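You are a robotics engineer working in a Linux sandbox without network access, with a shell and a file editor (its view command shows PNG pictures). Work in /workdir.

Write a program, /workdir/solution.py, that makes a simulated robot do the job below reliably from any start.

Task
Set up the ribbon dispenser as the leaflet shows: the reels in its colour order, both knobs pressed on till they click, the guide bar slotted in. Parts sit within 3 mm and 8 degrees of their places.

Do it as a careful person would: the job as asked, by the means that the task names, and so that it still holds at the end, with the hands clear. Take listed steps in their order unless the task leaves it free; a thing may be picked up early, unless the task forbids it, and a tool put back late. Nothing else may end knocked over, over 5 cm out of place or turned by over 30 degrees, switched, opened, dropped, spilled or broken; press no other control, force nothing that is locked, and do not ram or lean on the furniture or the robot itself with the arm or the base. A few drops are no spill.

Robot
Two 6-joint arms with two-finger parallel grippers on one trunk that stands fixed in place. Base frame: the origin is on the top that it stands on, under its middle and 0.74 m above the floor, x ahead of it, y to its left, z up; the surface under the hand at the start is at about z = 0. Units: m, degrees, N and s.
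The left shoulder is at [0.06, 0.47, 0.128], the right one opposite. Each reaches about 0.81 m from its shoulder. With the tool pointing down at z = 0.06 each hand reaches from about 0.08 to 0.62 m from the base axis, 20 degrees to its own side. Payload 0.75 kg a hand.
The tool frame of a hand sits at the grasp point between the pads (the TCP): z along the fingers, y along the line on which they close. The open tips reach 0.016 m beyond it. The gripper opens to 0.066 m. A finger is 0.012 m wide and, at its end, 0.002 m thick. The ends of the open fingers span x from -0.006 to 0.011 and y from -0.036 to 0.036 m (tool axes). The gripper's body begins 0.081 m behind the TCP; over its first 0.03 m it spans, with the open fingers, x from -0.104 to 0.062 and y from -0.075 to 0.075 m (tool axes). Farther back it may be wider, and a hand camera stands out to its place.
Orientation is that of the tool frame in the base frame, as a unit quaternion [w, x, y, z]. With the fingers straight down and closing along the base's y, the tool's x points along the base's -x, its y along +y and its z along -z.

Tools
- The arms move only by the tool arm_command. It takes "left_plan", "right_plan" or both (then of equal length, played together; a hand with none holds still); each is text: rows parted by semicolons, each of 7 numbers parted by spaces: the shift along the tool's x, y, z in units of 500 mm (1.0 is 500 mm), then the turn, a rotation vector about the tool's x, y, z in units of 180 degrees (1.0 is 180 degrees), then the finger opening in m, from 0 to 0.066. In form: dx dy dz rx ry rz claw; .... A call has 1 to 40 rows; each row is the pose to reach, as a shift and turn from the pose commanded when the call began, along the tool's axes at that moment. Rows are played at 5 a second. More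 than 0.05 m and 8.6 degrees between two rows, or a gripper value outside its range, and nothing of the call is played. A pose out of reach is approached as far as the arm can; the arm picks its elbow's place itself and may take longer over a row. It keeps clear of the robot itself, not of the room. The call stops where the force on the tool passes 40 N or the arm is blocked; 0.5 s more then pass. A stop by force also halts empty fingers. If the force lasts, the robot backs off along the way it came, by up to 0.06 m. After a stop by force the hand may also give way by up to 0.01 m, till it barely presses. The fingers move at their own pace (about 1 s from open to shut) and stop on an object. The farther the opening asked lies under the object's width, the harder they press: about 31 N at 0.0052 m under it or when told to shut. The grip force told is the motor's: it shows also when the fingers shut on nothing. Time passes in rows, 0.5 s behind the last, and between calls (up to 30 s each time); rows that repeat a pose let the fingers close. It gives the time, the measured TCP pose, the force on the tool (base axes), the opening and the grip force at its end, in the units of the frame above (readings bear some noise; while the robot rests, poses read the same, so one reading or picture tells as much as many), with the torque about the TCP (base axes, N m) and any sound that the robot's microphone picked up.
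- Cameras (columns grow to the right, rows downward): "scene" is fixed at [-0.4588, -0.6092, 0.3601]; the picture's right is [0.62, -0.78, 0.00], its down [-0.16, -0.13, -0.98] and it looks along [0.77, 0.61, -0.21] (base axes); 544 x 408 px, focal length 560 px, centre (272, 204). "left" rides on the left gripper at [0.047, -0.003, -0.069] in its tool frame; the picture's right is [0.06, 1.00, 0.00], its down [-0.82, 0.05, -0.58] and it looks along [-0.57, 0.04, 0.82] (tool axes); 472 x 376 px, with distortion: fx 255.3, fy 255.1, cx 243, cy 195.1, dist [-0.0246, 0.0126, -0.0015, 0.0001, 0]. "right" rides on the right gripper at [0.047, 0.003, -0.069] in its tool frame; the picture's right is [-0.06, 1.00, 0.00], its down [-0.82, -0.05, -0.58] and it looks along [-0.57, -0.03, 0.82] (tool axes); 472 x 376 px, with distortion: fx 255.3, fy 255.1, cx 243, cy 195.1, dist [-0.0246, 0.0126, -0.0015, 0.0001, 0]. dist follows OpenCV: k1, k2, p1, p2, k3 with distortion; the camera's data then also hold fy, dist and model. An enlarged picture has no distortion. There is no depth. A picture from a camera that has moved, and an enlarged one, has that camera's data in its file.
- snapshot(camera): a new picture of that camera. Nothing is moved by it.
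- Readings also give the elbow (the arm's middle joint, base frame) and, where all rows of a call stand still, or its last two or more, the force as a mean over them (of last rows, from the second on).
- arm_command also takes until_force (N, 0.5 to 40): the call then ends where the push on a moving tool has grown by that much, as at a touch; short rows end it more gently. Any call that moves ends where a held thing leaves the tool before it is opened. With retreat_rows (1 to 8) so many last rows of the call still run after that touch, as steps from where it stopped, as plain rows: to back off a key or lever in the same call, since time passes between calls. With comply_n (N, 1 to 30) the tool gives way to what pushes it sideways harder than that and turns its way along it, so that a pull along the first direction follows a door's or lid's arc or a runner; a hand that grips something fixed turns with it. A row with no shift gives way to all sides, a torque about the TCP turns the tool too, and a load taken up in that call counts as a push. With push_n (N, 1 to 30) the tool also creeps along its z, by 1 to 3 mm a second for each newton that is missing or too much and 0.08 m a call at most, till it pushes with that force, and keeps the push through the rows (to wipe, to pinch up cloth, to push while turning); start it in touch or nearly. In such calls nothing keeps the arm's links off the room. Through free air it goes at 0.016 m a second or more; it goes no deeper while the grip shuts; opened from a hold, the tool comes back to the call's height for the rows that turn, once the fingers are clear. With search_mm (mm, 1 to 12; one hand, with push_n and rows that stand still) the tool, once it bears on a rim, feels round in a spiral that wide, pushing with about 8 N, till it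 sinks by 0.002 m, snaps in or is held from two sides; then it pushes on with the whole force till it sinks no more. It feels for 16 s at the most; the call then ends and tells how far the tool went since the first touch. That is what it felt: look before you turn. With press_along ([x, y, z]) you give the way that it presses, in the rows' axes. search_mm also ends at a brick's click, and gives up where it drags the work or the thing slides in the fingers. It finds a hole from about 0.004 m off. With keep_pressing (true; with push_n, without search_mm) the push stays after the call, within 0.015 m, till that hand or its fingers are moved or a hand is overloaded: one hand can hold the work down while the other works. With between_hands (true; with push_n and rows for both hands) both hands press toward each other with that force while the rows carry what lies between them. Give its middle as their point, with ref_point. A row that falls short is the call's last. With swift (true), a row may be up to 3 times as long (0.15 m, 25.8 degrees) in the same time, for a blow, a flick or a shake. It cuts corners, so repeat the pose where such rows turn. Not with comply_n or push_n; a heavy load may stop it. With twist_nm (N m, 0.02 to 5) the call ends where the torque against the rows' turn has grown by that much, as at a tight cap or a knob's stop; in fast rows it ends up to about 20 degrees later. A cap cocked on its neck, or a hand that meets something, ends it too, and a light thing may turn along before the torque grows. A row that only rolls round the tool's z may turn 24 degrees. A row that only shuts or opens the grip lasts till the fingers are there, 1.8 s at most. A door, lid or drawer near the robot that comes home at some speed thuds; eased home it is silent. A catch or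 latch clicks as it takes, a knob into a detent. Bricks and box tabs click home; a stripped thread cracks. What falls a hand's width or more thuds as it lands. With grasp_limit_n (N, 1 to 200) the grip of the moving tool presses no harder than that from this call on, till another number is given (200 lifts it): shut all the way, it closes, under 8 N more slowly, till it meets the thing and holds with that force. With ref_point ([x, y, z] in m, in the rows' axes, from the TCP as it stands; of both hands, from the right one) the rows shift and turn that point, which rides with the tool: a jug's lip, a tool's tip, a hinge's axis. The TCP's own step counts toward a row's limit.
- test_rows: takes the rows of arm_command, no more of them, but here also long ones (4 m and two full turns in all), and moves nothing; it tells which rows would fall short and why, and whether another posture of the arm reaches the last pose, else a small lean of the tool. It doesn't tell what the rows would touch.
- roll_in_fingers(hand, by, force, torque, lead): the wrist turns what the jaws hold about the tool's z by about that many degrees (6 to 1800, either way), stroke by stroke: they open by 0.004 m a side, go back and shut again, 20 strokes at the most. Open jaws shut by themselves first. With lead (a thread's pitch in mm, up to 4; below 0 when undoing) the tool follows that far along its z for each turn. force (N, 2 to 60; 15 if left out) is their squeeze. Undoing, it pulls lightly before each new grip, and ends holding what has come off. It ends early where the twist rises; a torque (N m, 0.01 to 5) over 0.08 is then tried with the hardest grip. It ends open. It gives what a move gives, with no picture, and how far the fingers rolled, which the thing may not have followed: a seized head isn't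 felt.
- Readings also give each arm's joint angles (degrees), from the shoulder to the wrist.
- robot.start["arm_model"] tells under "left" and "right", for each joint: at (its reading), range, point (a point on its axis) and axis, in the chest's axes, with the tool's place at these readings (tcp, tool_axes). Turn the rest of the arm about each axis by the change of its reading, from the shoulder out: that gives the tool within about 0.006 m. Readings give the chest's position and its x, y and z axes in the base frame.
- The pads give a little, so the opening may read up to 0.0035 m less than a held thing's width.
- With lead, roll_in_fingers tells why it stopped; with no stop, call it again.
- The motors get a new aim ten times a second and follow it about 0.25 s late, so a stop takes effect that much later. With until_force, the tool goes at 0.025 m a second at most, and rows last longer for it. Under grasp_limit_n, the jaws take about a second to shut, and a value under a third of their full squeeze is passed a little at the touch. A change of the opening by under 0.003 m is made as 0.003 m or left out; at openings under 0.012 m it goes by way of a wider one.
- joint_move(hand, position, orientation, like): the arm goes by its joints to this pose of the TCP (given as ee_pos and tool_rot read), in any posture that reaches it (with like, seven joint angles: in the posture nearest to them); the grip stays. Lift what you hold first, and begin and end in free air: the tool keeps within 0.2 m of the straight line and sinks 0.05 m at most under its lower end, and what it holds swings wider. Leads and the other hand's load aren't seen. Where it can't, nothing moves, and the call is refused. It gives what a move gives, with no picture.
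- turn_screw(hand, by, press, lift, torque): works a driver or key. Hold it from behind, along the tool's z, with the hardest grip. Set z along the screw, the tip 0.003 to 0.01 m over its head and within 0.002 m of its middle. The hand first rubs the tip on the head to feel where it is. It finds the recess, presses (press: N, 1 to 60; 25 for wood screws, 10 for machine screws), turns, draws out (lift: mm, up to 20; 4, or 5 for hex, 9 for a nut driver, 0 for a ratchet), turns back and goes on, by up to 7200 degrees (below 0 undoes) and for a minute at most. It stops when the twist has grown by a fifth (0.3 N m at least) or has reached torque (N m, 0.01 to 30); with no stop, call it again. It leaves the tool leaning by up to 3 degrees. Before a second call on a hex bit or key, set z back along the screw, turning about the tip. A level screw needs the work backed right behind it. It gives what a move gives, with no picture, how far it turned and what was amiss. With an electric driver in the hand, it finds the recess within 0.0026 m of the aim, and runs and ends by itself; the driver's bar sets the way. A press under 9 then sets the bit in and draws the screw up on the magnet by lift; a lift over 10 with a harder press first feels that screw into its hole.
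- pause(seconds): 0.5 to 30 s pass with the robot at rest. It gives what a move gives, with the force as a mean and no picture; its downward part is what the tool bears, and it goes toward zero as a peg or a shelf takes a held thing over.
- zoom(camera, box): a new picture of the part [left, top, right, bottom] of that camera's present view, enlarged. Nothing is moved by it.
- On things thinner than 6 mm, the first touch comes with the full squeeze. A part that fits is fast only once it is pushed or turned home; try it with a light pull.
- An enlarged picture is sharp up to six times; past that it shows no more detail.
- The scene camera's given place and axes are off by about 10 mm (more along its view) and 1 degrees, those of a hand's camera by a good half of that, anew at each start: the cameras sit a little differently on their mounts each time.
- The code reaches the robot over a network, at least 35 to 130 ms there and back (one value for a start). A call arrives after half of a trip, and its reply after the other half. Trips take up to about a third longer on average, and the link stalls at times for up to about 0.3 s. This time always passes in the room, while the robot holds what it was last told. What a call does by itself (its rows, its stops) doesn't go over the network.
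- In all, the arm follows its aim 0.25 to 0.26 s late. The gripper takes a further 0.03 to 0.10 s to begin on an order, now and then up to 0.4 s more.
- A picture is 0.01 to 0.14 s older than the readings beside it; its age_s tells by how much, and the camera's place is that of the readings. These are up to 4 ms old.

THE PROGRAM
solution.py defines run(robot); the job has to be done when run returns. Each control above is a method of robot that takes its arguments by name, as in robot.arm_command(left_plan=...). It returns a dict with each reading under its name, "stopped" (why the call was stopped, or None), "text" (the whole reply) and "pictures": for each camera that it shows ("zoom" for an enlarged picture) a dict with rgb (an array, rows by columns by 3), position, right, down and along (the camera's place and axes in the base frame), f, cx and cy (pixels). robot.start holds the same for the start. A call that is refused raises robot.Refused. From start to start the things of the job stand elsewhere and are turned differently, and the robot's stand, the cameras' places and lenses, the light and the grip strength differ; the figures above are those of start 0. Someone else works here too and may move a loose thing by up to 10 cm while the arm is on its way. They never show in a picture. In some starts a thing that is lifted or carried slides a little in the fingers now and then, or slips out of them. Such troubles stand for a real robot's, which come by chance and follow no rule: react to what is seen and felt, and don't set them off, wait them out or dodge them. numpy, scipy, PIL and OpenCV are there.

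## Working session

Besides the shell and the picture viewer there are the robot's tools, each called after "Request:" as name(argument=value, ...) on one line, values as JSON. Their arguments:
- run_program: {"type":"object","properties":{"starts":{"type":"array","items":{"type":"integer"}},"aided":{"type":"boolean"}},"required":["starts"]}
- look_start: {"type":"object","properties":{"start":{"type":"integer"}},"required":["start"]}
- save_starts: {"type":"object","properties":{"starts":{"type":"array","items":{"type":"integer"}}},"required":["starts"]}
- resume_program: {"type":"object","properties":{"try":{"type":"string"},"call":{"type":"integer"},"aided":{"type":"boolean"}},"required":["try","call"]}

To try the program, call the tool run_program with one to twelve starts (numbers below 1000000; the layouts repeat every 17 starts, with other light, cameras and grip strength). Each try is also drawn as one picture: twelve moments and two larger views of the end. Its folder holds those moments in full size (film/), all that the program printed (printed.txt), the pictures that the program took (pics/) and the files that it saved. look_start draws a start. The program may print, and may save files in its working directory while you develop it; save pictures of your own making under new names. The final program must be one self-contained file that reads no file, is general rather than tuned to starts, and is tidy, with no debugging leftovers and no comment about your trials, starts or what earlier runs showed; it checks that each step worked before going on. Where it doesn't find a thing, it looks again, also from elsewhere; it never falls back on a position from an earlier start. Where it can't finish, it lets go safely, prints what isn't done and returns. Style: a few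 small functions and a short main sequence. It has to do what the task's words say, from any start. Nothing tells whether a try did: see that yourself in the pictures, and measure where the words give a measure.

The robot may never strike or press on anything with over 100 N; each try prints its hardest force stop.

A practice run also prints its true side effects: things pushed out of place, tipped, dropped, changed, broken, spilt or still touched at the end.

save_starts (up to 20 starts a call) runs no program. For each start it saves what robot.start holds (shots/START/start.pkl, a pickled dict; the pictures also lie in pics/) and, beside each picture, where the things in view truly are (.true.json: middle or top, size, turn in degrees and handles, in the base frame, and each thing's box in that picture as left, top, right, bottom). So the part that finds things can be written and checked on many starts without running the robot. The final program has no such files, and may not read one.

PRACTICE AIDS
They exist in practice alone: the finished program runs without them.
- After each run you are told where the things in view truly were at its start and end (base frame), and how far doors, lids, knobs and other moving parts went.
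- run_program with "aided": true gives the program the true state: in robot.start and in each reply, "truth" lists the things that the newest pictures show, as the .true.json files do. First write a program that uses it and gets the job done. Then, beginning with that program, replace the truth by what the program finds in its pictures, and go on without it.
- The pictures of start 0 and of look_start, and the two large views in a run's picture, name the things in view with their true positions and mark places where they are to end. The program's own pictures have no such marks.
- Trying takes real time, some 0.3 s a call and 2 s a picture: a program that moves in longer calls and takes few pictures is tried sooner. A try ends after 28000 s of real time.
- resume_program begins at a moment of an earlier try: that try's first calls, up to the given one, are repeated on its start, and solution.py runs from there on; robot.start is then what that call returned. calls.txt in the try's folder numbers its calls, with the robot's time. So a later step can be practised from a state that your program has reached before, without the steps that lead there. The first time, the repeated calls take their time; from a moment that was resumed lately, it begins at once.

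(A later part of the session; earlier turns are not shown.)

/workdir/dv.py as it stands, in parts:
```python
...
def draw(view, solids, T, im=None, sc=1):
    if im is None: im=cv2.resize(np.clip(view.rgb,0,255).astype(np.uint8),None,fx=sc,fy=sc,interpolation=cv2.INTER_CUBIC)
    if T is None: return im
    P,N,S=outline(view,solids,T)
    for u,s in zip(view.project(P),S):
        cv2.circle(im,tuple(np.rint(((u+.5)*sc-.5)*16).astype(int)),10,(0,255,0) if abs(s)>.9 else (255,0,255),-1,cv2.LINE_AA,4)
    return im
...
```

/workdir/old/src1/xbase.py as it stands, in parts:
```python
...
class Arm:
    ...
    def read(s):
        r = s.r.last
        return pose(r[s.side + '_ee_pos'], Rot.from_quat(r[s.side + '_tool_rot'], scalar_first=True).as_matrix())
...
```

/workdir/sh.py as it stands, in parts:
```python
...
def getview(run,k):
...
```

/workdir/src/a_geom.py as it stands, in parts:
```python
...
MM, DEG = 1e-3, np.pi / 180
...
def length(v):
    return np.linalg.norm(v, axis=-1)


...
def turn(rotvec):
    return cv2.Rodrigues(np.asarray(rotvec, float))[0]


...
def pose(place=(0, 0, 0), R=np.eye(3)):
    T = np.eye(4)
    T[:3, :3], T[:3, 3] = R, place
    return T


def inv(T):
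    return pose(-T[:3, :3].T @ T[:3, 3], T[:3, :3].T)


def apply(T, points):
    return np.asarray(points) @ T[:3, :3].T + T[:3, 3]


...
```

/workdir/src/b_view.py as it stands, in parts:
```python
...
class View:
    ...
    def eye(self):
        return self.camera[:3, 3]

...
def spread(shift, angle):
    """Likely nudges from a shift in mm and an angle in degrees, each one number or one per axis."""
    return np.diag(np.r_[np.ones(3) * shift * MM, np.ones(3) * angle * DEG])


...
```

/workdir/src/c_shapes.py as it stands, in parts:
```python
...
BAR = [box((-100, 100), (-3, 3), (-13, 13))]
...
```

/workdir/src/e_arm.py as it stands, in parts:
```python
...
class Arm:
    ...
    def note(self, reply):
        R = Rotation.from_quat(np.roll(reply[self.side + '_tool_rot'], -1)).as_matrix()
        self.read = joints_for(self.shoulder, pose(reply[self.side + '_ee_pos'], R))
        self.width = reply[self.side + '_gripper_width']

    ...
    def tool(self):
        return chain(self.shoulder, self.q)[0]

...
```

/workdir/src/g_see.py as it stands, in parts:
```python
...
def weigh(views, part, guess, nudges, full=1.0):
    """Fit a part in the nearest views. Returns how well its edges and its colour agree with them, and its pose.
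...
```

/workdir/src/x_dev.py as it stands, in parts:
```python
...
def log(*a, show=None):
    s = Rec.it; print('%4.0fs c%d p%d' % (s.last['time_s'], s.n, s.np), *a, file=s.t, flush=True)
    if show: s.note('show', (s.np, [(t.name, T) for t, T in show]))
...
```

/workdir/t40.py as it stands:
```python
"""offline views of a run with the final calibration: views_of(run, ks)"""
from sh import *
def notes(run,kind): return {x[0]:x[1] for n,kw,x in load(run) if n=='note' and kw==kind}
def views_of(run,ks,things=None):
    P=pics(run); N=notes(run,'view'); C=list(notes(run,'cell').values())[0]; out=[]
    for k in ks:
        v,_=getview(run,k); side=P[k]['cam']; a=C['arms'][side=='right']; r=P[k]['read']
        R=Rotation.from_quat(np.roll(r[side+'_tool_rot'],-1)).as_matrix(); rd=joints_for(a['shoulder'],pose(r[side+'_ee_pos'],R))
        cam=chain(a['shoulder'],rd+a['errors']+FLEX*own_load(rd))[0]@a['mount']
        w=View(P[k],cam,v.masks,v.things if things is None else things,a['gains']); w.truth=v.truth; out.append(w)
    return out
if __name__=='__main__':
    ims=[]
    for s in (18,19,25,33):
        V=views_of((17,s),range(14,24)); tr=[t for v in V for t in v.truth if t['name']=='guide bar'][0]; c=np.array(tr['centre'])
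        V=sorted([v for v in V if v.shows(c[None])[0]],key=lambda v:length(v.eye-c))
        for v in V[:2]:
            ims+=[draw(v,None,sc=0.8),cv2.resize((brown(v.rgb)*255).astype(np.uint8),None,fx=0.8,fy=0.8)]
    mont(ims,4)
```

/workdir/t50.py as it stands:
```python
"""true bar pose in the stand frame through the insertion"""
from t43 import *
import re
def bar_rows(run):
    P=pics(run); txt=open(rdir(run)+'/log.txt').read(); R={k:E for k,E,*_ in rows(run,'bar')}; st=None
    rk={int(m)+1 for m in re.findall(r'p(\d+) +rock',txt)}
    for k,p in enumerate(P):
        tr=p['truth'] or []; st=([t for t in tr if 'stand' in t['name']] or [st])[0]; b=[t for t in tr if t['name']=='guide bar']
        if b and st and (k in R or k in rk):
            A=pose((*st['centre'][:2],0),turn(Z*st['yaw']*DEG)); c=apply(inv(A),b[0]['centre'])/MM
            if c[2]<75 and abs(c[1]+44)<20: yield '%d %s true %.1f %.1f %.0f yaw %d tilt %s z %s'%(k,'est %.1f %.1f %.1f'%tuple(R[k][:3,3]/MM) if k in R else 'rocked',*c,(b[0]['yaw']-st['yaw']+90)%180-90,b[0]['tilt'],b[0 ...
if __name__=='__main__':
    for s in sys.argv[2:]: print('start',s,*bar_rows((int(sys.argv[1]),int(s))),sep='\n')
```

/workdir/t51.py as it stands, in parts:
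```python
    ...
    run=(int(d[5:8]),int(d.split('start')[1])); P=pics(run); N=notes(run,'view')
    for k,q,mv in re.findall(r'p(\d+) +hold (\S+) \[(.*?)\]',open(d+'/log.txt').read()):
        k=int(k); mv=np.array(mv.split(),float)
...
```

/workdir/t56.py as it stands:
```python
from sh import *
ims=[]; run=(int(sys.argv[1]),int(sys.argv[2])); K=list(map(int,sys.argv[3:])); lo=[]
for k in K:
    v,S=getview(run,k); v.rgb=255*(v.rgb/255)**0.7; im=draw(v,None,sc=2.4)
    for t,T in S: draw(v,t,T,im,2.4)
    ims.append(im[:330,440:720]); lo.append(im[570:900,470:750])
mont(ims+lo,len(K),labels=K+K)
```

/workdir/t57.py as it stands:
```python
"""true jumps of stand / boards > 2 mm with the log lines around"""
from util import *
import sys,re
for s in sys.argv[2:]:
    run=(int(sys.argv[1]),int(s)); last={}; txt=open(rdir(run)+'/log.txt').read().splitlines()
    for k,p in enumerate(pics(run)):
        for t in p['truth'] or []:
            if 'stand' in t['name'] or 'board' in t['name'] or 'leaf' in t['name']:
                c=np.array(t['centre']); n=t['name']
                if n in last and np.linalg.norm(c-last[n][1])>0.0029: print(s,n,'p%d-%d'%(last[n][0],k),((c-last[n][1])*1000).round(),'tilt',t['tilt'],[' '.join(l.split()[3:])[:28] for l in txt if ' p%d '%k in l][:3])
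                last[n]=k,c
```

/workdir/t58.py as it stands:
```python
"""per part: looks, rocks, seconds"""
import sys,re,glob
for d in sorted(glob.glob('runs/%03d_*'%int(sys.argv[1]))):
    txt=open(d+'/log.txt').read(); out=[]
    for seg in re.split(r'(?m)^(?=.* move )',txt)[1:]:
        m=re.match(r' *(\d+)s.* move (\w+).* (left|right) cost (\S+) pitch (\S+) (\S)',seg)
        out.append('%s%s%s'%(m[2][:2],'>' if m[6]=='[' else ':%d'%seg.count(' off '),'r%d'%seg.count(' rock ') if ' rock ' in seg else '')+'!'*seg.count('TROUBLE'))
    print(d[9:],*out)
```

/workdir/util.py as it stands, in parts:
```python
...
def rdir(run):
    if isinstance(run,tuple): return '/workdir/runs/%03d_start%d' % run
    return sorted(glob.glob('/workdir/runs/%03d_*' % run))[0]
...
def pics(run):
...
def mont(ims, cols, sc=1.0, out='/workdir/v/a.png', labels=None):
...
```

```bash
cd /workdir; ls runs/023_start78 runs/023_start78/film | head -40; python t58.py 23; python t57.py 23 78 79 80 81 82 83 84 85 86 89 | cut -c1-190 | head; for s in 80 82 86; do echo == $s; grep -B9 -A3 TROUBLE runs/023_start$s/log.txt | cut -c1-120; done
```

```text
runs/023_start78:
calls.txt
film
film.png
log.pkl
log.txt
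pics
printed.txt
solution.py

runs/023_start78/film:
00_0s.png
01_29s.png
02_55s.png
03_115s.png
04_154s.png
05_193s.png
06_242s.png
07_300s.png
08_375s.png
09_486s.png
10_605s.png
11_725s.png
start78 gr> gr:11 bl> bl:11 ye:10 pi> pi:10 re:9 pu> pu:7 kn:6 kn:6 gu:4r5
start79 gr:12 bl> bl:9 ye:10 pi:12 re:10r1 pu> pu:11 kn:10 kn:12r1 gu:8r5
start80 gr:9 bl:10 ye:10 pi:10 re> re:7 pu:10 kn:8 kn:8r1 gu:8r5 gu:3! gu:4r5
start81 gr:9 bl:9 ye> ye:8 pi> pi:9 re:7 pu:7 kn:6 kn:6 gu:4r5
start82 gr:13 bl:9 ye> ye:8 pi:9 re:13 pu:10 kn:0! kn:7r1 kn:10r1 gu:4r5 gu:4r5
start83 gr:11 bl:10r1 ye:12 pi:9 re:9 pu:8 kn:9r1 kn:13r2 gu:6r5
start84 gr> gr> gr:9 bl:9 ye> ye:14 pi:9r1 re> re:9 pu:9r1 kn:8 kn:7r1 gu:4r5
start85 gr:9 bl:11 ye> ye:8 pi> pi:9r1 re:9 pu:9 kn:6 kn:6 gu:4r5
start86 gr:10 bl:9 ye:9r1 pi:8 re:8r1 pu> pu> pu:11 kn:9r1 kn:6 gu> gu:3! gu:4r5
start89 gr> gr:10r1 bl> bl:9 ye:8 pi:9r1 re> re:10 pu> pu:7 kn:6 kn:6 gu:4r5
82 dispenser stand p210-211 [ 0. -3.  0.] tilt 0 []
82 dispenser stand p250-251 [0. 3. 0.] tilt 0 ['move guide bar right cost 2.']
85 reel and bar board p190-191 [-3.  1.  0.] tilt 0 []
89 dispenser stand p115-116 [ 2. -3.  0.] tilt 0 ['hold 0.61 [ 0. 0. 0. 0. -0. ', 'stand 0.67 [ 1.2 -2.6 -0.2 0', 'off [60.6 1.7]']
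== 80
 648s c525 p271   inspect knob 0.88 [-0.7  0.6]
 648s c525 p271   inspect knob 0.86 [0.7 0.8]
 648s c525 p271   inspect guide bar 0.59 [19.3  7.8]
 648s c525 p271 SAVE
 657s c527 p271 RESYNC left [-0.4  1.8 -2.5  0.1  1.1 -0.4]
 659s c530 p272 move guide bar left cost 3.7 pitch 0 False
 663s c532 p273   see 0.33 [ 2.8 -6.6  0.  -0.  -0.   0.2]
 665s c533 p273     miss [ 0.3 -0.  -0.2] [ 1  1  1 -1 -1 -1]
 665s c534 p274   see 0.43 [ 0.4  0.9  0.   0.   0.  -0.5]
 666s c535 p274 TROUBLE something is in the way of the left hand
 698s c560 p286   stand 0.55 [ 1.3  0.3  0.3  1.  -0.2 -0.2]
 698s c560 p286   inspect green reel 0.60 [-1.9  1.5]
 698s c560 p286   inspect blue reel 0.51 [1.6 0.8]
== 82
 474s c352 p174   inspect blue reel 0.57 [-0.6  0.9]
 474s c352 p174   inspect yellow reel 0.62 [0.  0.7]
 474s c352 p174   inspect pink reel 0.56 [-1.   0.5]
 474s c352 p174   inspect red reel 0.45 [-0.9  0.7]
 474s c352 p174   inspect purple reel 0.39 [0.4 1.5]
 474s c352 p174 SAVE
 483s c359 p178   examine 0.44 0.74 hole 0.05 -0.42466509010234027
 483s c359 p178 move knob left cost 1.6 pitch -160 False
 488s c362 p180   see 0.01 [ 3.6 -0.6 -1.4 -0.4  0.   0.4]
 488s c362 p180 TROUBLE the knob is not where it was
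 520s c387 p192   stand 0.60 [ 1.4  0.4 -0.9  0.   0.1 -0.1]
 520s c387 p192   inspect green reel 0.63 [-1.8  0.4]
 520s c387 p192   inspect blue reel 0.54 [-0.3  0.5]
== 86
 660s c493 p226   hold 0.40 [ 1.6  0.2  0.2  0.   0.1 -0.2]
 660s c493 p226   stand 0.54 [ 0.   0.1 -0.2 -0.4 -0.   0.1]
 660s c493 p226   off [43.7  2. ]
 661s c494 p226     miss [-0.4 -0.4 -0.2] [ 1  1  1 -1 -1  1]
 662s c495 p226     miss [ 0.3 -0.1 -0.6] [ 0  1  1  1 -1  0]
 662s c496 p227   hold 0.25 [  1.1 -10.1  -0.9  -0.    2.7   0. ]
 662s c496 p227   stand 0.38 [-0.2  0.5  0.6 -0.1  0.2 -0.2]
 662s c496 p227   off [28.6  9.6]
 663s c498 p228   hold 0.09 [ 1.  -0.7 -0.1  0.  -0.  -0.1]
 663s c498 p228 TROUBLE the guide bar does not sit in the fingers
 678s c504 p229   hold 0.23 [-8.6  6.4 -2.3  0.  -5.  -0.2]
 680s c505 p229     miss [-0.3 -0.3 -0.8] [ 1  1  1 -1 -1  1]
 714s c533 p241   stand 0.56 [ 0.5 -0.4 -1.3 -0.2 -0.3  0.3]
```

View /workdir/runs/023_start86/film.png

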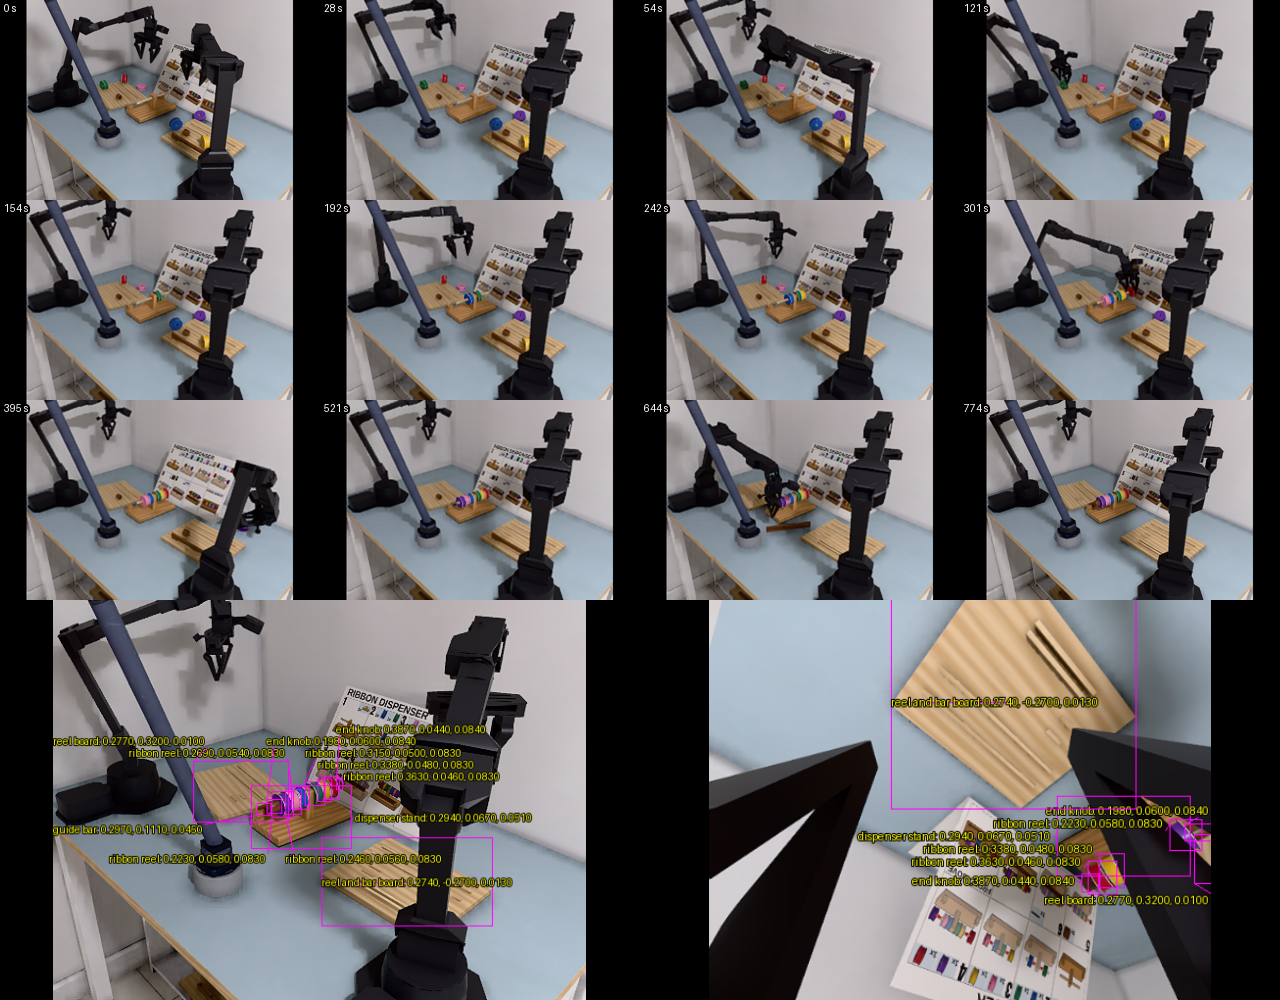

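```bash
cd /workdir && python t50.py 23 80 82 86 | cut -c1-100 | head -50; for s in 80 82 86; do echo == $s; awk '/move guide/{f=1} f' runs/023_start$s/log.txt | grep "see\|hold\|off\|move\|t guide" | cut -c12-100 | head -22; done; python t56.py 23 86 224 225 226 227 228
```

```text
start
80
259 est 2.8 -43.1 74.6 true 7.7 -43.4 69 yaw 0 tilt 2 z [0.052, 0.086]
261 est 2.2 -42.9 74.1 true 7.0 -42.7 69 yaw 0 tilt 2 z [0.052, 0.086]
263 est 2.4 -43.5 73.0 true 7.7 -43.4 69 yaw 0 tilt 2 z [0.052, 0.085]
265 rocked true 3.4 -43.3 62 yaw 0 tilt 2 z [0.047, 0.078]
266 rocked true 5.5 -44.1 62 yaw 0 tilt 2 z [0.045, 0.078]
267 rocked true 5.5 -44.1 58 yaw 0 tilt 4 z [0.038, 0.078]
268 est 0.6 -44.4 51.4 true 5.5 -44.1 58 yaw 0 tilt 4 z [0.038, 0.078]
269 rocked true 6.3 -43.4 56 yaw 0 tilt 7 z [0.032, 0.08]
305 est 2.3 -44.5 74.1 true 2.7 -44.0 74 yaw 0 tilt 3 z [0.056, 0.091]
307 rocked true -0.8 -43.1 62 yaw 0 tilt 3 z [0.044, 0.079]
308 rocked true 0.6 -43.2 55 yaw 0 tilt 1 z [0.041, 0.069]
309 rocked true -0.1 -43.9 51 yaw 0 tilt 1 z [0.036, 0.067]
310 est -0.2 -43.7 49.9 true -0.1 -43.9 51 yaw 0 tilt 1 z [0.036, 0.067]
311 rocked true 0.6 -43.2 49 yaw 0 tilt 2 z [0.032, 0.067]
start
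82
257 est -2.4 -44.5 73.5 true -4.2 -44.4 67 yaw 0 tilt 3 z [0.048, 0.086]
259 rocked true 0.2 -44.0 58 yaw 0 tilt 4 z [0.038, 0.078]
260 rocked true 0.2 -44.0 55 yaw 0 tilt 5 z [0.033, 0.077]
261 rocked true -0.7 -43.7 55 yaw 0 tilt 6 z [0.032, 0.078]
262 est 0.6 -43.8 55.1 true -0.7 -43.7 55 yaw 0 tilt 6 z [0.032, 0.078]
263 rocked true -1.6 -43.3 55 yaw 0 tilt 6 z [0.032, 0.078]
272 est 2.6 -44.5 72.6 true 2.1 -44.7 73 yaw 0 tilt 2 z [0.056, 0.09]
274 rocked true -1.0 -44.6 64 yaw 0 tilt 2 z [0.047, 0.082]
275 rocked true 0.2 -44.0 54 yaw 0 tilt 1 z [0.039, 0.07]
276 rocked true -0.7 -43.7 53 yaw 0 tilt 0 z [0.039, 0.066]
277 est -0.2 -43.8 51.4 true -0.7 -43.7 53 yaw 0 tilt 0 z [0.039, 0.066]
278 rocked true 0.2 -44.0 45 yaw 0 tilt 0 z [0.032, 0.058]
start
86
227 est 0.7 -53.4 73.5 true 8.0 -45.5 67 yaw 0 tilt 1 z [0.052, 0.083]
248 est -1.8 -43.5 74.7 true -1.1 -44.3 64 yaw 0 tilt 5 z [0.042, 0.085]
250 rocked true 0.8 -44.1 55 yaw 0 tilt 2 z [0.039, 0.071]
251 rocked true 0.8 -44.1 50 yaw 0 tilt 3 z [0.032, 0.068]
252 rocked true 0.8 -44.1 46 yaw 0 tilt 1 z [0.032, 0.061]
253 est 0.4 -44.3 49.4 true 0.8 -44.1 46 yaw 0 tilt 1 z [0.032, 0.061]
254 rocked true 0.8 -44.1 45 yaw 0 tilt 0 z [0.032, 0.058]
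== 80
p253 move guide bar right cost 2.4 pitch 0 False
p254   see 0.85 [ 0.9 -2.9  0.   0.  -0.   0.6]
p255   see 0.83 [ 0.  -1.9  0.   0.  -0.   0.1]
p256   hold 0.81 [ 0. -0.  0. -0.  0. -0.]
p257   hold 0.67 [-0.  0.  0. -0. -0.  0.]
p257   off [89.   1.9]
p258   hold 0.63 [ 0.  0.  0.  0. -0.  0.]
p258   off [43.6  3. ]
p259   hold 0.71 [-0.  0. -0.  0. -0.  0.]
p259   off [33.7  3. ]
p260   hold 0.74 [-0. -0.  0. -0. -0. -0.]
p260   off [45.1  4.8]
p261   hold 0.75 [-0.  0.  0. -0. -0.  0.]
p261   off [32.6  2.6]
p262   hold 0.77 [-0. -0.  0.  0. -0. -0.]
p262   off [45.5  2.9]
p263   hold 0.75 [0. 0. 0. 0. 0. 0.]
p263   off [31.6  2.6]
p268   hold 0.73 [-0.  0.  0. -0.  0.  0.]
p268   off [6.5 0.7]
p271   inspect guide bar 0.59 [19.3  7.8]
p272 move guide bar left cost 3.7 pitch 0 False
== 82
p251 move guide bar right cost 2.9 pitch 0 False
p252   see 0.78 [-0.3  2.3  0.   0.   0.   0.3]
p253   see 0.80 [-0.  -0.4  0.  -0.  -0.  -0.1]
p254   hold 0.76 [ 0.  0.  0. -0.  0.  0.]
p255   hold 0.77 [ 0.  0.  0. -0. -0. -0.]
p255   off [89.5  1.9]
p256   hold 0.73 [0. 0. 0. 0. 0. 0.]
p256   off [40.6  2.8]
p257   hold 0.60 [ 0. -0.  0. -0. -0.  0.]
p257   off [32.   2.5]
p262   hold 0.70 [-0.  0. -0.  0. -0.  0.]
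p262   off [10.   0.8]
p265   inspect guide bar 0.53 [19.7  1.1]
p266 move guide bar left cost 2.4 pitch 0 False
p267   see 0.68 [-2.4  5.6  0.   0.  -0.   0.1]
p268   see 0.63 [ 0.4 -2.1  0.  -0.   0.  -0.1]
p269   hold 0.67 [ 0.  0. -0.  0. -0.  0.]
p270   hold 0.79 [ 0. -0.  0. -0. -0.  0.]
p270   off [92.4  3.9]
p271   hold 0.78 [ 0.  0.  0.  0. -0.  0.]
p271   off [42.5  3.5]
p272   hold 0.71 [ 0.  0.  0. -0. -0.  0.]
== 86
p216 move guide bar right cost 5.3 pitch 0 [ 0.18  -0.04   0.013]
p217   see 0.83 [-1.2  2.3  0.  -0.   0.  -0.9]
p218   see 0.62 [ 0.4  0.   0.   0.  -0.   0.1]
p219   hold 0.79 [0. 0. 0. 0. 0. 0.]
p220   hold 0.79 [ 0. -0. -0.  0.  0.  0.]
p221 move guide bar left cost 2.8 pitch 0 False
p222   see 0.60 [ 2.1 -0.7  0.   0.  -0.   0.2]
p223   see 0.54 [-0.1  0.2  0.   0.  -0.   0.1]
p224   hold 0.33 [-1.6  0.7 -5.  -0.  -7.2  0.7]
p225   hold 0.37 [ 5.8  0.3 -0.1  0.   1.3 -0.5]
p225   off [89.7  3.5]
p226   hold 0.40 [ 1.6  0.2  0.2  0.   0.1 -0.2]
p226   off [43.7  2. ]
p227   hold 0.25 [  1.1 -10.1  -0.9  -0.    2.7   0. ]
p227   off [28.6  9.6]
p228   hold 0.09 [ 1.  -0.7 -0.1  0.  -0.  -0.1]
p229   hold 0.23 [-8.6  6.4 -2.3  0.  -5.  -0.2]
p242 move guide bar left cost 3.0 pitch 0 False
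p243   see 0.57 [ 0.1 -1.3  0.  -0.  -0.   0. ]
p244   see 0.38 [ 0.1 -0.   0.   0.   0.  -0. ]
p245   hold 0.36 [-0.  0. -0.  0. -0. -0.]
p246   hold 0.46 [-0.  0.  0.  0. -0.  0.]
```

View /workdir/v/a.png

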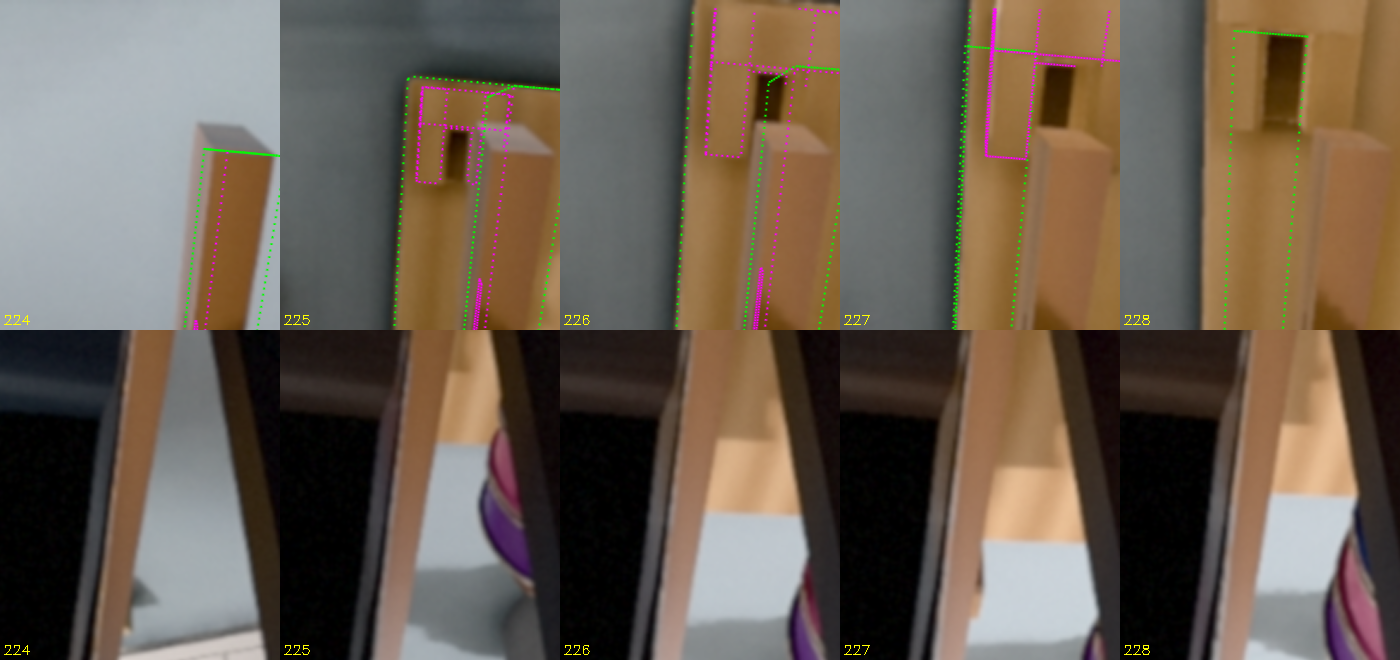

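```bash
cd /workdir && cat > t59.py <<'E'
from t40 import *
import re
def barpics(run):
    txt=open(rdir(run)+'/log.txt').read(); txt=txt[txt.index('move guide'):]
    for k,q in re.findall(r'p(\d+) +hold (\S+)',txt):
        v,S=getview(run,int(k))
        if 'bar' in S[0][0].name: yield int(k),q,v,S
def truebar(run,k,st):
    P=pics(run); tr={t['name']:t for p in P[:k+1] for t in p['truth'] or []}; b,s=tr['guide bar'],tr['dispenser stand']
    A=pose((*s['centre'][:2],0),turn(Z*s['yaw']*DEG)); return (apply(inv(A),b['centre'])/MM).round()[[0,2]],np.array(b['foot_top_z'])/MM
def desc(T,st):
    E=inv(st)@T; z=apply(E,BAR[0].points)[:,2]/MM; return '%3.0f %3.0f [%3.0f %3.0f]'%(E[0,3]/MM,E[2,3]/MM,z.min(),z.max())
if __name__=='__main__':
  for s in sys.argv[2:]:
    run=(int(sys.argv[1]),int(s))
    for k,q,v,S in list(barpics(run))[:6]:
        bar,T=S[0]; bar.hulls=BAR[:1]; st=[T for t,T in S if t.name=='stand']
        if not st: continue
        st=st[0]; R=np.kron(np.eye(2),v.tool[:3,:3]); h=inv(v.tool)@bar.pose
        F=[weigh([v],bar,v.tool@pose(np.array([x,0,z])*MM)@h,R@spread((2,.2,2),(.1,1.5,.1)),.6) for x in (-4,0,4) for z in (-5,0,5,10)]
        F.sort(key=lambda f:-f[0])
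        print(s,k,'was',q,desc(T,st),'| best %.2f'%F[0][0],desc(F[0][1],st),'| 3rd %.2f'%F[2][0],desc(F[2][1],st),'| true',*truebar(run,k,st))
E
timeout 560 python t59.py 23 78 79 80 81 82 83 84 85 86 89 | head -50
```

```text
78 285 was 0.86   0 136 [122 149] | best 0.84   1 134 [120 147] | 3rd 0.81  -0 137 [124 151] | true [  1. 136.] [123. 150.]
78 286 was 0.85   1  86 [ 69 103] | best 0.84  -4  85 [ 69 100] | 3rd 0.82   1  86 [ 70 102] | true [ 1. 87.] [ 71. 103.]
78 287 was 0.89   2  74 [ 57  91] | best 0.85   2  74 [ 58  90] | 3rd 0.85   2  73 [ 57  89] | true [ 1. 75.] [59. 92.]
78 292 was 0.75  -0  51 [ 37  64] | best 0.72  -0  49 [ 36  63] | 3rd 0.70  -4  51 [ 37  65] | true [ 0. 52.] [39. 65.]
79 246 was 0.91  -1 137 [124 151] | best 0.90  -1 138 [123 152] | 3rd 0.90  -1 137 [123 151] | true [ -1. 137.] [123. 150.]
79 247 was 0.90   1  84 [ 66 101] | best 0.90   2  80 [ 63  98] | 3rd 0.90   2  82 [ 63 100] | true [ 1. 83.] [ 65. 101.]
79 248 was 0.86  -1  73 [ 56  90] | best 0.86   0  71 [ 54  89] | 3rd 0.85  -1  74 [ 55  92] | true [-1. 73.] [55. 90.]
79 249 was 0.89   2  86 [ 69 103] | best 0.89   2  82 [ 66  99] | 3rd 0.89   2  85 [ 67 103] | true [ 1. 85.] [ 67. 103.]
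79 250 was 0.86   1  73 [ 56  91] | best 0.86   2  70 [ 52  88] | 3rd 0.86   2  71 [ 53  90] | true [ 1. 73.] [55. 91.]
80 257 was 0.67  -1 134 [120 147] | best 0.81   5 127 [108 146] | 3rd 0.74   4 130 [113 148] | true [  3. 124.] [ 98. 150.]
80 258 was 0.63   3  85 [ 68 102] | best 0.72   8  80 [ 65  94] | 3rd 0.69  -3  79 [ 65  93] | true [ 7. 76.] [53. 99.]
80 259 was 0.71   3  75 [ 57  93] | best 0.79  -2  68 [ 54  82] | 3rd 0.77   7  68 [ 55  82] | true [ 8. 69.] [52. 86.]
80 260 was 0.74   4  86 [ 69 104] | best 0.84   9  82 [ 66  98] | 3rd 0.82  -0  81 [ 67  94] | true [ 9. 81.] [64. 99.]
80 261 was 0.75   2  74 [ 57  91] | best 0.80   4  68 [ 54  82] | 3rd 0.76  -2  67 [ 53  82] | true [ 7. 69.] [52. 86.]
81 226 was 0.43  -1 133 [118 148] | best 0.78  -0 116 [ 97 136] | 3rd 0.75   3 119 [101 136] | true [  2. 115.] [ 93. 137.]
81 227 was 0.37  -1  84 [ 66 103] | best 0.73   1  69 [ 54  85] | 3rd 0.67  -4  70 [ 55  85] | true [-0. 67.] [51. 83.]
81 228 was 0.36  -1  74 [ 56  92] | best 0.75   4  59 [ 45  73] | 3rd 0.69  -1  61 [ 46  77] | true [-1. 59.] [46. 72.]
81 233 was 0.39  -1  57 [ 43  71] | best 0.60  -0  50 [ 34  67] | 3rd 0.58   2  46 [ 32  59] | true [-0. 45.] [32. 58.]
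82 255 was 0.77   1 134 [121 148] | best 0.93  -1 126 [111 141] | 3rd 0.93  -1 128 [112 144] | true [ -0. 128.] [114. 143.]
82 256 was 0.73  -3  82 [ 65  99] | best 0.89  -4  76 [ 56  95] | 3rd 0.88  -5  74 [ 55  93] | true [-3. 76.] [57. 95.]
82 257 was 0.60  -2  74 [ 56  91] | best 0.86   3  66 [ 47  84] | 3rd 0.85   1  67 [ 49  86] | true [-4. 67.] [48. 86.]
82 262 was 0.70   1  55 [ 42  68] | best 0.75   1  51 [ 35  67] | 3rd 0.74   0  49 [ 34  64] | true [-1. 55.] [32. 78.]
83 211 was 0.81   1 138 [124 151] | best 0.82   1 137 [124 150] | 3rd 0.82   1 138 [124 152] | true [  2. 137.] [124. 150.]
83 212 was 0.83   3  85 [ 67 102] | best 0.83   3  83 [ 67  99] | 3rd 0.83   3  84 [ 67 102] | true [ 4. 85.] [ 68. 102.]
83 213 was 0.78   1  74 [ 57  91] | best 0.80   2  73 [ 56  90] | 3rd 0.79   2  72 [ 56  88] | true [ 2. 74.] [57. 91.]
83 214 was 0.87   2  87 [ 69 104] | best 0.88   2  85 [ 70 101] | 3rd 0.87   2  86 [ 70 102] | true [ 3. 87.] [ 70. 104.]
83 215 was 0.77   2  72 [ 55  89] | best 0.78  -1  70 [ 55  85] | 3rd 0.77   2  72 [ 55  88] | true [ 3. 71.] [55. 88.]
84 260 was 0.61  -0 136 [123 149] | best 0.78  -4 128 [113 142] | 3rd 0.77   1 127 [114 140] | true [ -3. 128.] [115. 141.]
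84 261 was 0.56   1  85 [ 68 103] | best 0.79   4  79 [ 59  99] | 3rd 0.74  -3  80 [ 60 100] | true [-1. 77.] [60. 95.]
84 262 was 0.51   2  74 [ 57  92] | best 0.76   6  67 [ 49  85] | 3rd 0.72  -1  68 [ 49  87] | true [-0. 66.] [49. 83.]
84 267 was 0.58   1  55 [ 41  68] | best 0.79  -1  49 [ 36  63] | 3rd 0.78   1  49 [ 36  63] | true [-1. 50.] [32. 68.]
85 210 was 0.88   1 136 [122 150] | best 0.89  -5 135 [120 151] | 3rd 0.87  -0 135 [119 151] | true [ -1. 135.] [120. 150.]
85 211 was 0.87  -2  86 [ 69 103] | best 0.87   1  85 [ 67 102] | 3rd 0.86  -3  83 [ 65 102] | true [-3. 85.] [ 66. 104.]
85 212 was 0.82  -2  74 [ 56  91] | best 0.82  -3  72 [ 52  91] | 3rd 0.82  -3  71 [ 52  90] | true [-3. 72.] [53. 92.]
85 217 was 0.74   1  52 [ 38  65] | best 0.77   0  53 [ 36  70] | 3rd 0.75   2  50 [ 35  65] | true [ 0. 53.] [34. 72.]
86 225 was 0.37  -3 133 [118 148] | best 0.38   3 126 [113 140] | 3rd 0.37   3 125 [112 138] | true [  2. 125.] [100. 151.]
86 226 was 0.40   1  85 [ 68 102] | best 0.26   8  94 [ 74 113] | 3rd 0.24   1  79 [ 60  99] | true [ 7. 77.] [58. 96.]
86 227 was 0.25   1  74 [ 60  87] | best 0.25   0  63 [ 48  78] | 3rd 0.23   1  69 [ 48  91] | true [ 8. 67.] [52. 83.]
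89 240 was 0.94   2 149 [134 164] | best 0.92   2 148 [132 164] | 3rd 0.91   2 149 [132 165] | true [  4. 146.] [131. 161.]
89 241 was 0.87   3  85 [ 68 102] | best 0.84   4  83 [ 65 101] | 3rd 0.84   4  85 [ 66 103] | true [ 4. 83.] [ 66. 100.]
89 242 was 0.76   2  70 [ 53  87] | best 0.76   3  68 [ 50  86] | 3rd 0.75   3  66 [ 49  84] | true [ 3. 71.] [53. 88.]
89 247 was 0.77  -0  53 [ 39  66] | best 0.77  -3  53 [ 38  68] | 3rd 0.77  -0  53 [ 38  68] | true [-0. 57.] [39. 75.]
```

```bash
cd /workdir && cat > t60.py <<'E'
from t59 import *
for run in [(22,s) for s in range(68,78)]+[(23,s) for s in (78,79,80,81,82,83,84,85,86,89)]:
    P=pics(run); out=[]
    txt=open(rdir(run)+'/log.txt').read(); n=len([1 for m in re.findall(r'hold \S+ \[(.*?)\]',txt[:txt.index('move guide')]) if length(np.array(m.split(),float)[:3])>1.4])
    for k,q,v,S in list(barpics(run))[:7]:
        b=[t for t in P[k]['truth'] if t['name']=='guide bar']
        if not b: continue
        b=b[0]; r=P[k]['read']; sd=P[k]['cam']
        out.append('%.0fs:%.0f/%.0f'%(r['time_s']%100,(v.tool[2,3]-b['centre'][2])/MM,np.ptp(b['foot_top_z'])/MM-26))
    print(run[1],run[1]%17,'F',r[sd+'_gripper_force'],'w',r[sd+'_gripper_width'],'slides',n,*out)
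E
timeout 560 python t60.py | head -30
```

```text
68 0 F 33.2 w 0.0049 slides 1 4s:15/1 7s:13/4 9s:13/6 11s:12/5
69 1 F 33.5 w 0.0049 slides 2 74s:17/-0 77s:16/3 3s:16/1 5s:16/-0 7s:15/1 10s:16/0
70 2 F 32.9 w 0.0048 slides 2 83s:13/-0 86s:13/2 88s:14/2 90s:14/3
71 3 F 32.7 w 0.0048 slides 2 89s:14/-0 91s:14/1 13s:13/1 16s:13/-0 18s:13/0 20s:13/2
72 4 F 33.0 w 0.0048 slides 0 39s:15/1 43s:17/3 45s:17/2 47s:16/2 48s:16/3 51s:17/2 52s:17/3
73 5 F 33.3 w 0.0048 slides 0 52s:15/1 56s:20/12 58s:19/12 60s:20/11 61s:18/10 64s:19/10 65s:18/9
74 6 F 27.7 w 0.005 slides 0 20s:13/1 23s:13/2 48s:14/1 54s:16/2 56s:16/2 58s:14/4 60s:13/3
75 7 F 32.9 w 0.0048 slides 1 7s:14/-0 10s:15/1 12s:15/-0 15s:15/1 16s:15/-0 18s:15/0
76 8 F 33.3 w 0.0047 slides 3 44s:15/-0 47s:13/-0 49s:13/1 51s:13/1 52s:14/0 55s:14/1
77 9 F 23.8 w 0.005 slides 2 47s:15/1 50s:17/1 52s:17/1 54s:16/1
78 10 F 33.0 w 0.0049 slides 1 81s:13/1 85s:16/1 87s:13/6 89s:13/7 3s:15/0
79 11 F 21.2 w 0.0049 slides 8 90s:15/-0 92s:16/1 94s:14/10 97s:13/9 98s:14/10 0s:13/10 2s:15/9
80 12 F 27.1 w 0.0048 slides 0 5s:13/-0 8s:24/26 10s:21/20 12s:17/8 14s:18/9 16s:17/8 18s:17/6
81 13 F 24.7 w 0.005 slides 0 68s:31/14 71s:32/18 73s:28/6 75s:27/-0 90s:26/0
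82 14 F 32.9 w 0.0047 slides 0 80s:20/-0 83s:20/3 85s:18/12 88s:18/12 2s:14/20 36s:20/20 37s:13/2
83 15 F 32.4 w 0.0049 slides 1 37s:13/1 42s:14/-0 44s:11/8 46s:11/8 48s:10/8 50s:11/7 65s:13/0
84 16 F 27.5 w 0.0051 slides 1 37s:21/2 41s:21/-0 43s:19/9 45s:19/8 60s:18/10
85 0 F 32.0 w 0.0048 slides 3 37s:17/1 40s:16/4 42s:14/12 45s:14/13 59s:14/12
86 1 F 25.4 w 0.0049 slides 1 23s:17/2 26s:17/3 50s:18/1 58s:27/25 60s:23/12 62s:20/5 63s:16/5
89 4 F 29.3 w 0.0049 slides 0 36s:14/-0 40s:13/4 42s:11/8 45s:11/9 59s:11/10
```

```bash
cd /workdir && cat > t56.py <<'E'
from sh import *
ims=[]; lo=[]; K=sys.argv[2:]
for sk in K:
    s,k=map(int,sk.split(':')); v,S=getview((int(sys.argv[1]),s),k); v.rgb=255*(v.rgb/255)**0.7; im=draw(v,None,sc=2.2); o=60*(v.pic['cam']=='left')
    for t,T in S[:1]: draw(v,t,T,im,2.2)
    ims.append(im[:330,440+o:615+o]); lo.append(im[440:827,480-o:655-o])
mont(ims+lo,len(K),labels=K+K)
E
python t56.py 23 80:256 80:257 80:259 81:225 81:226 82:254 82:257 84:260
```

```text
(no output)
```

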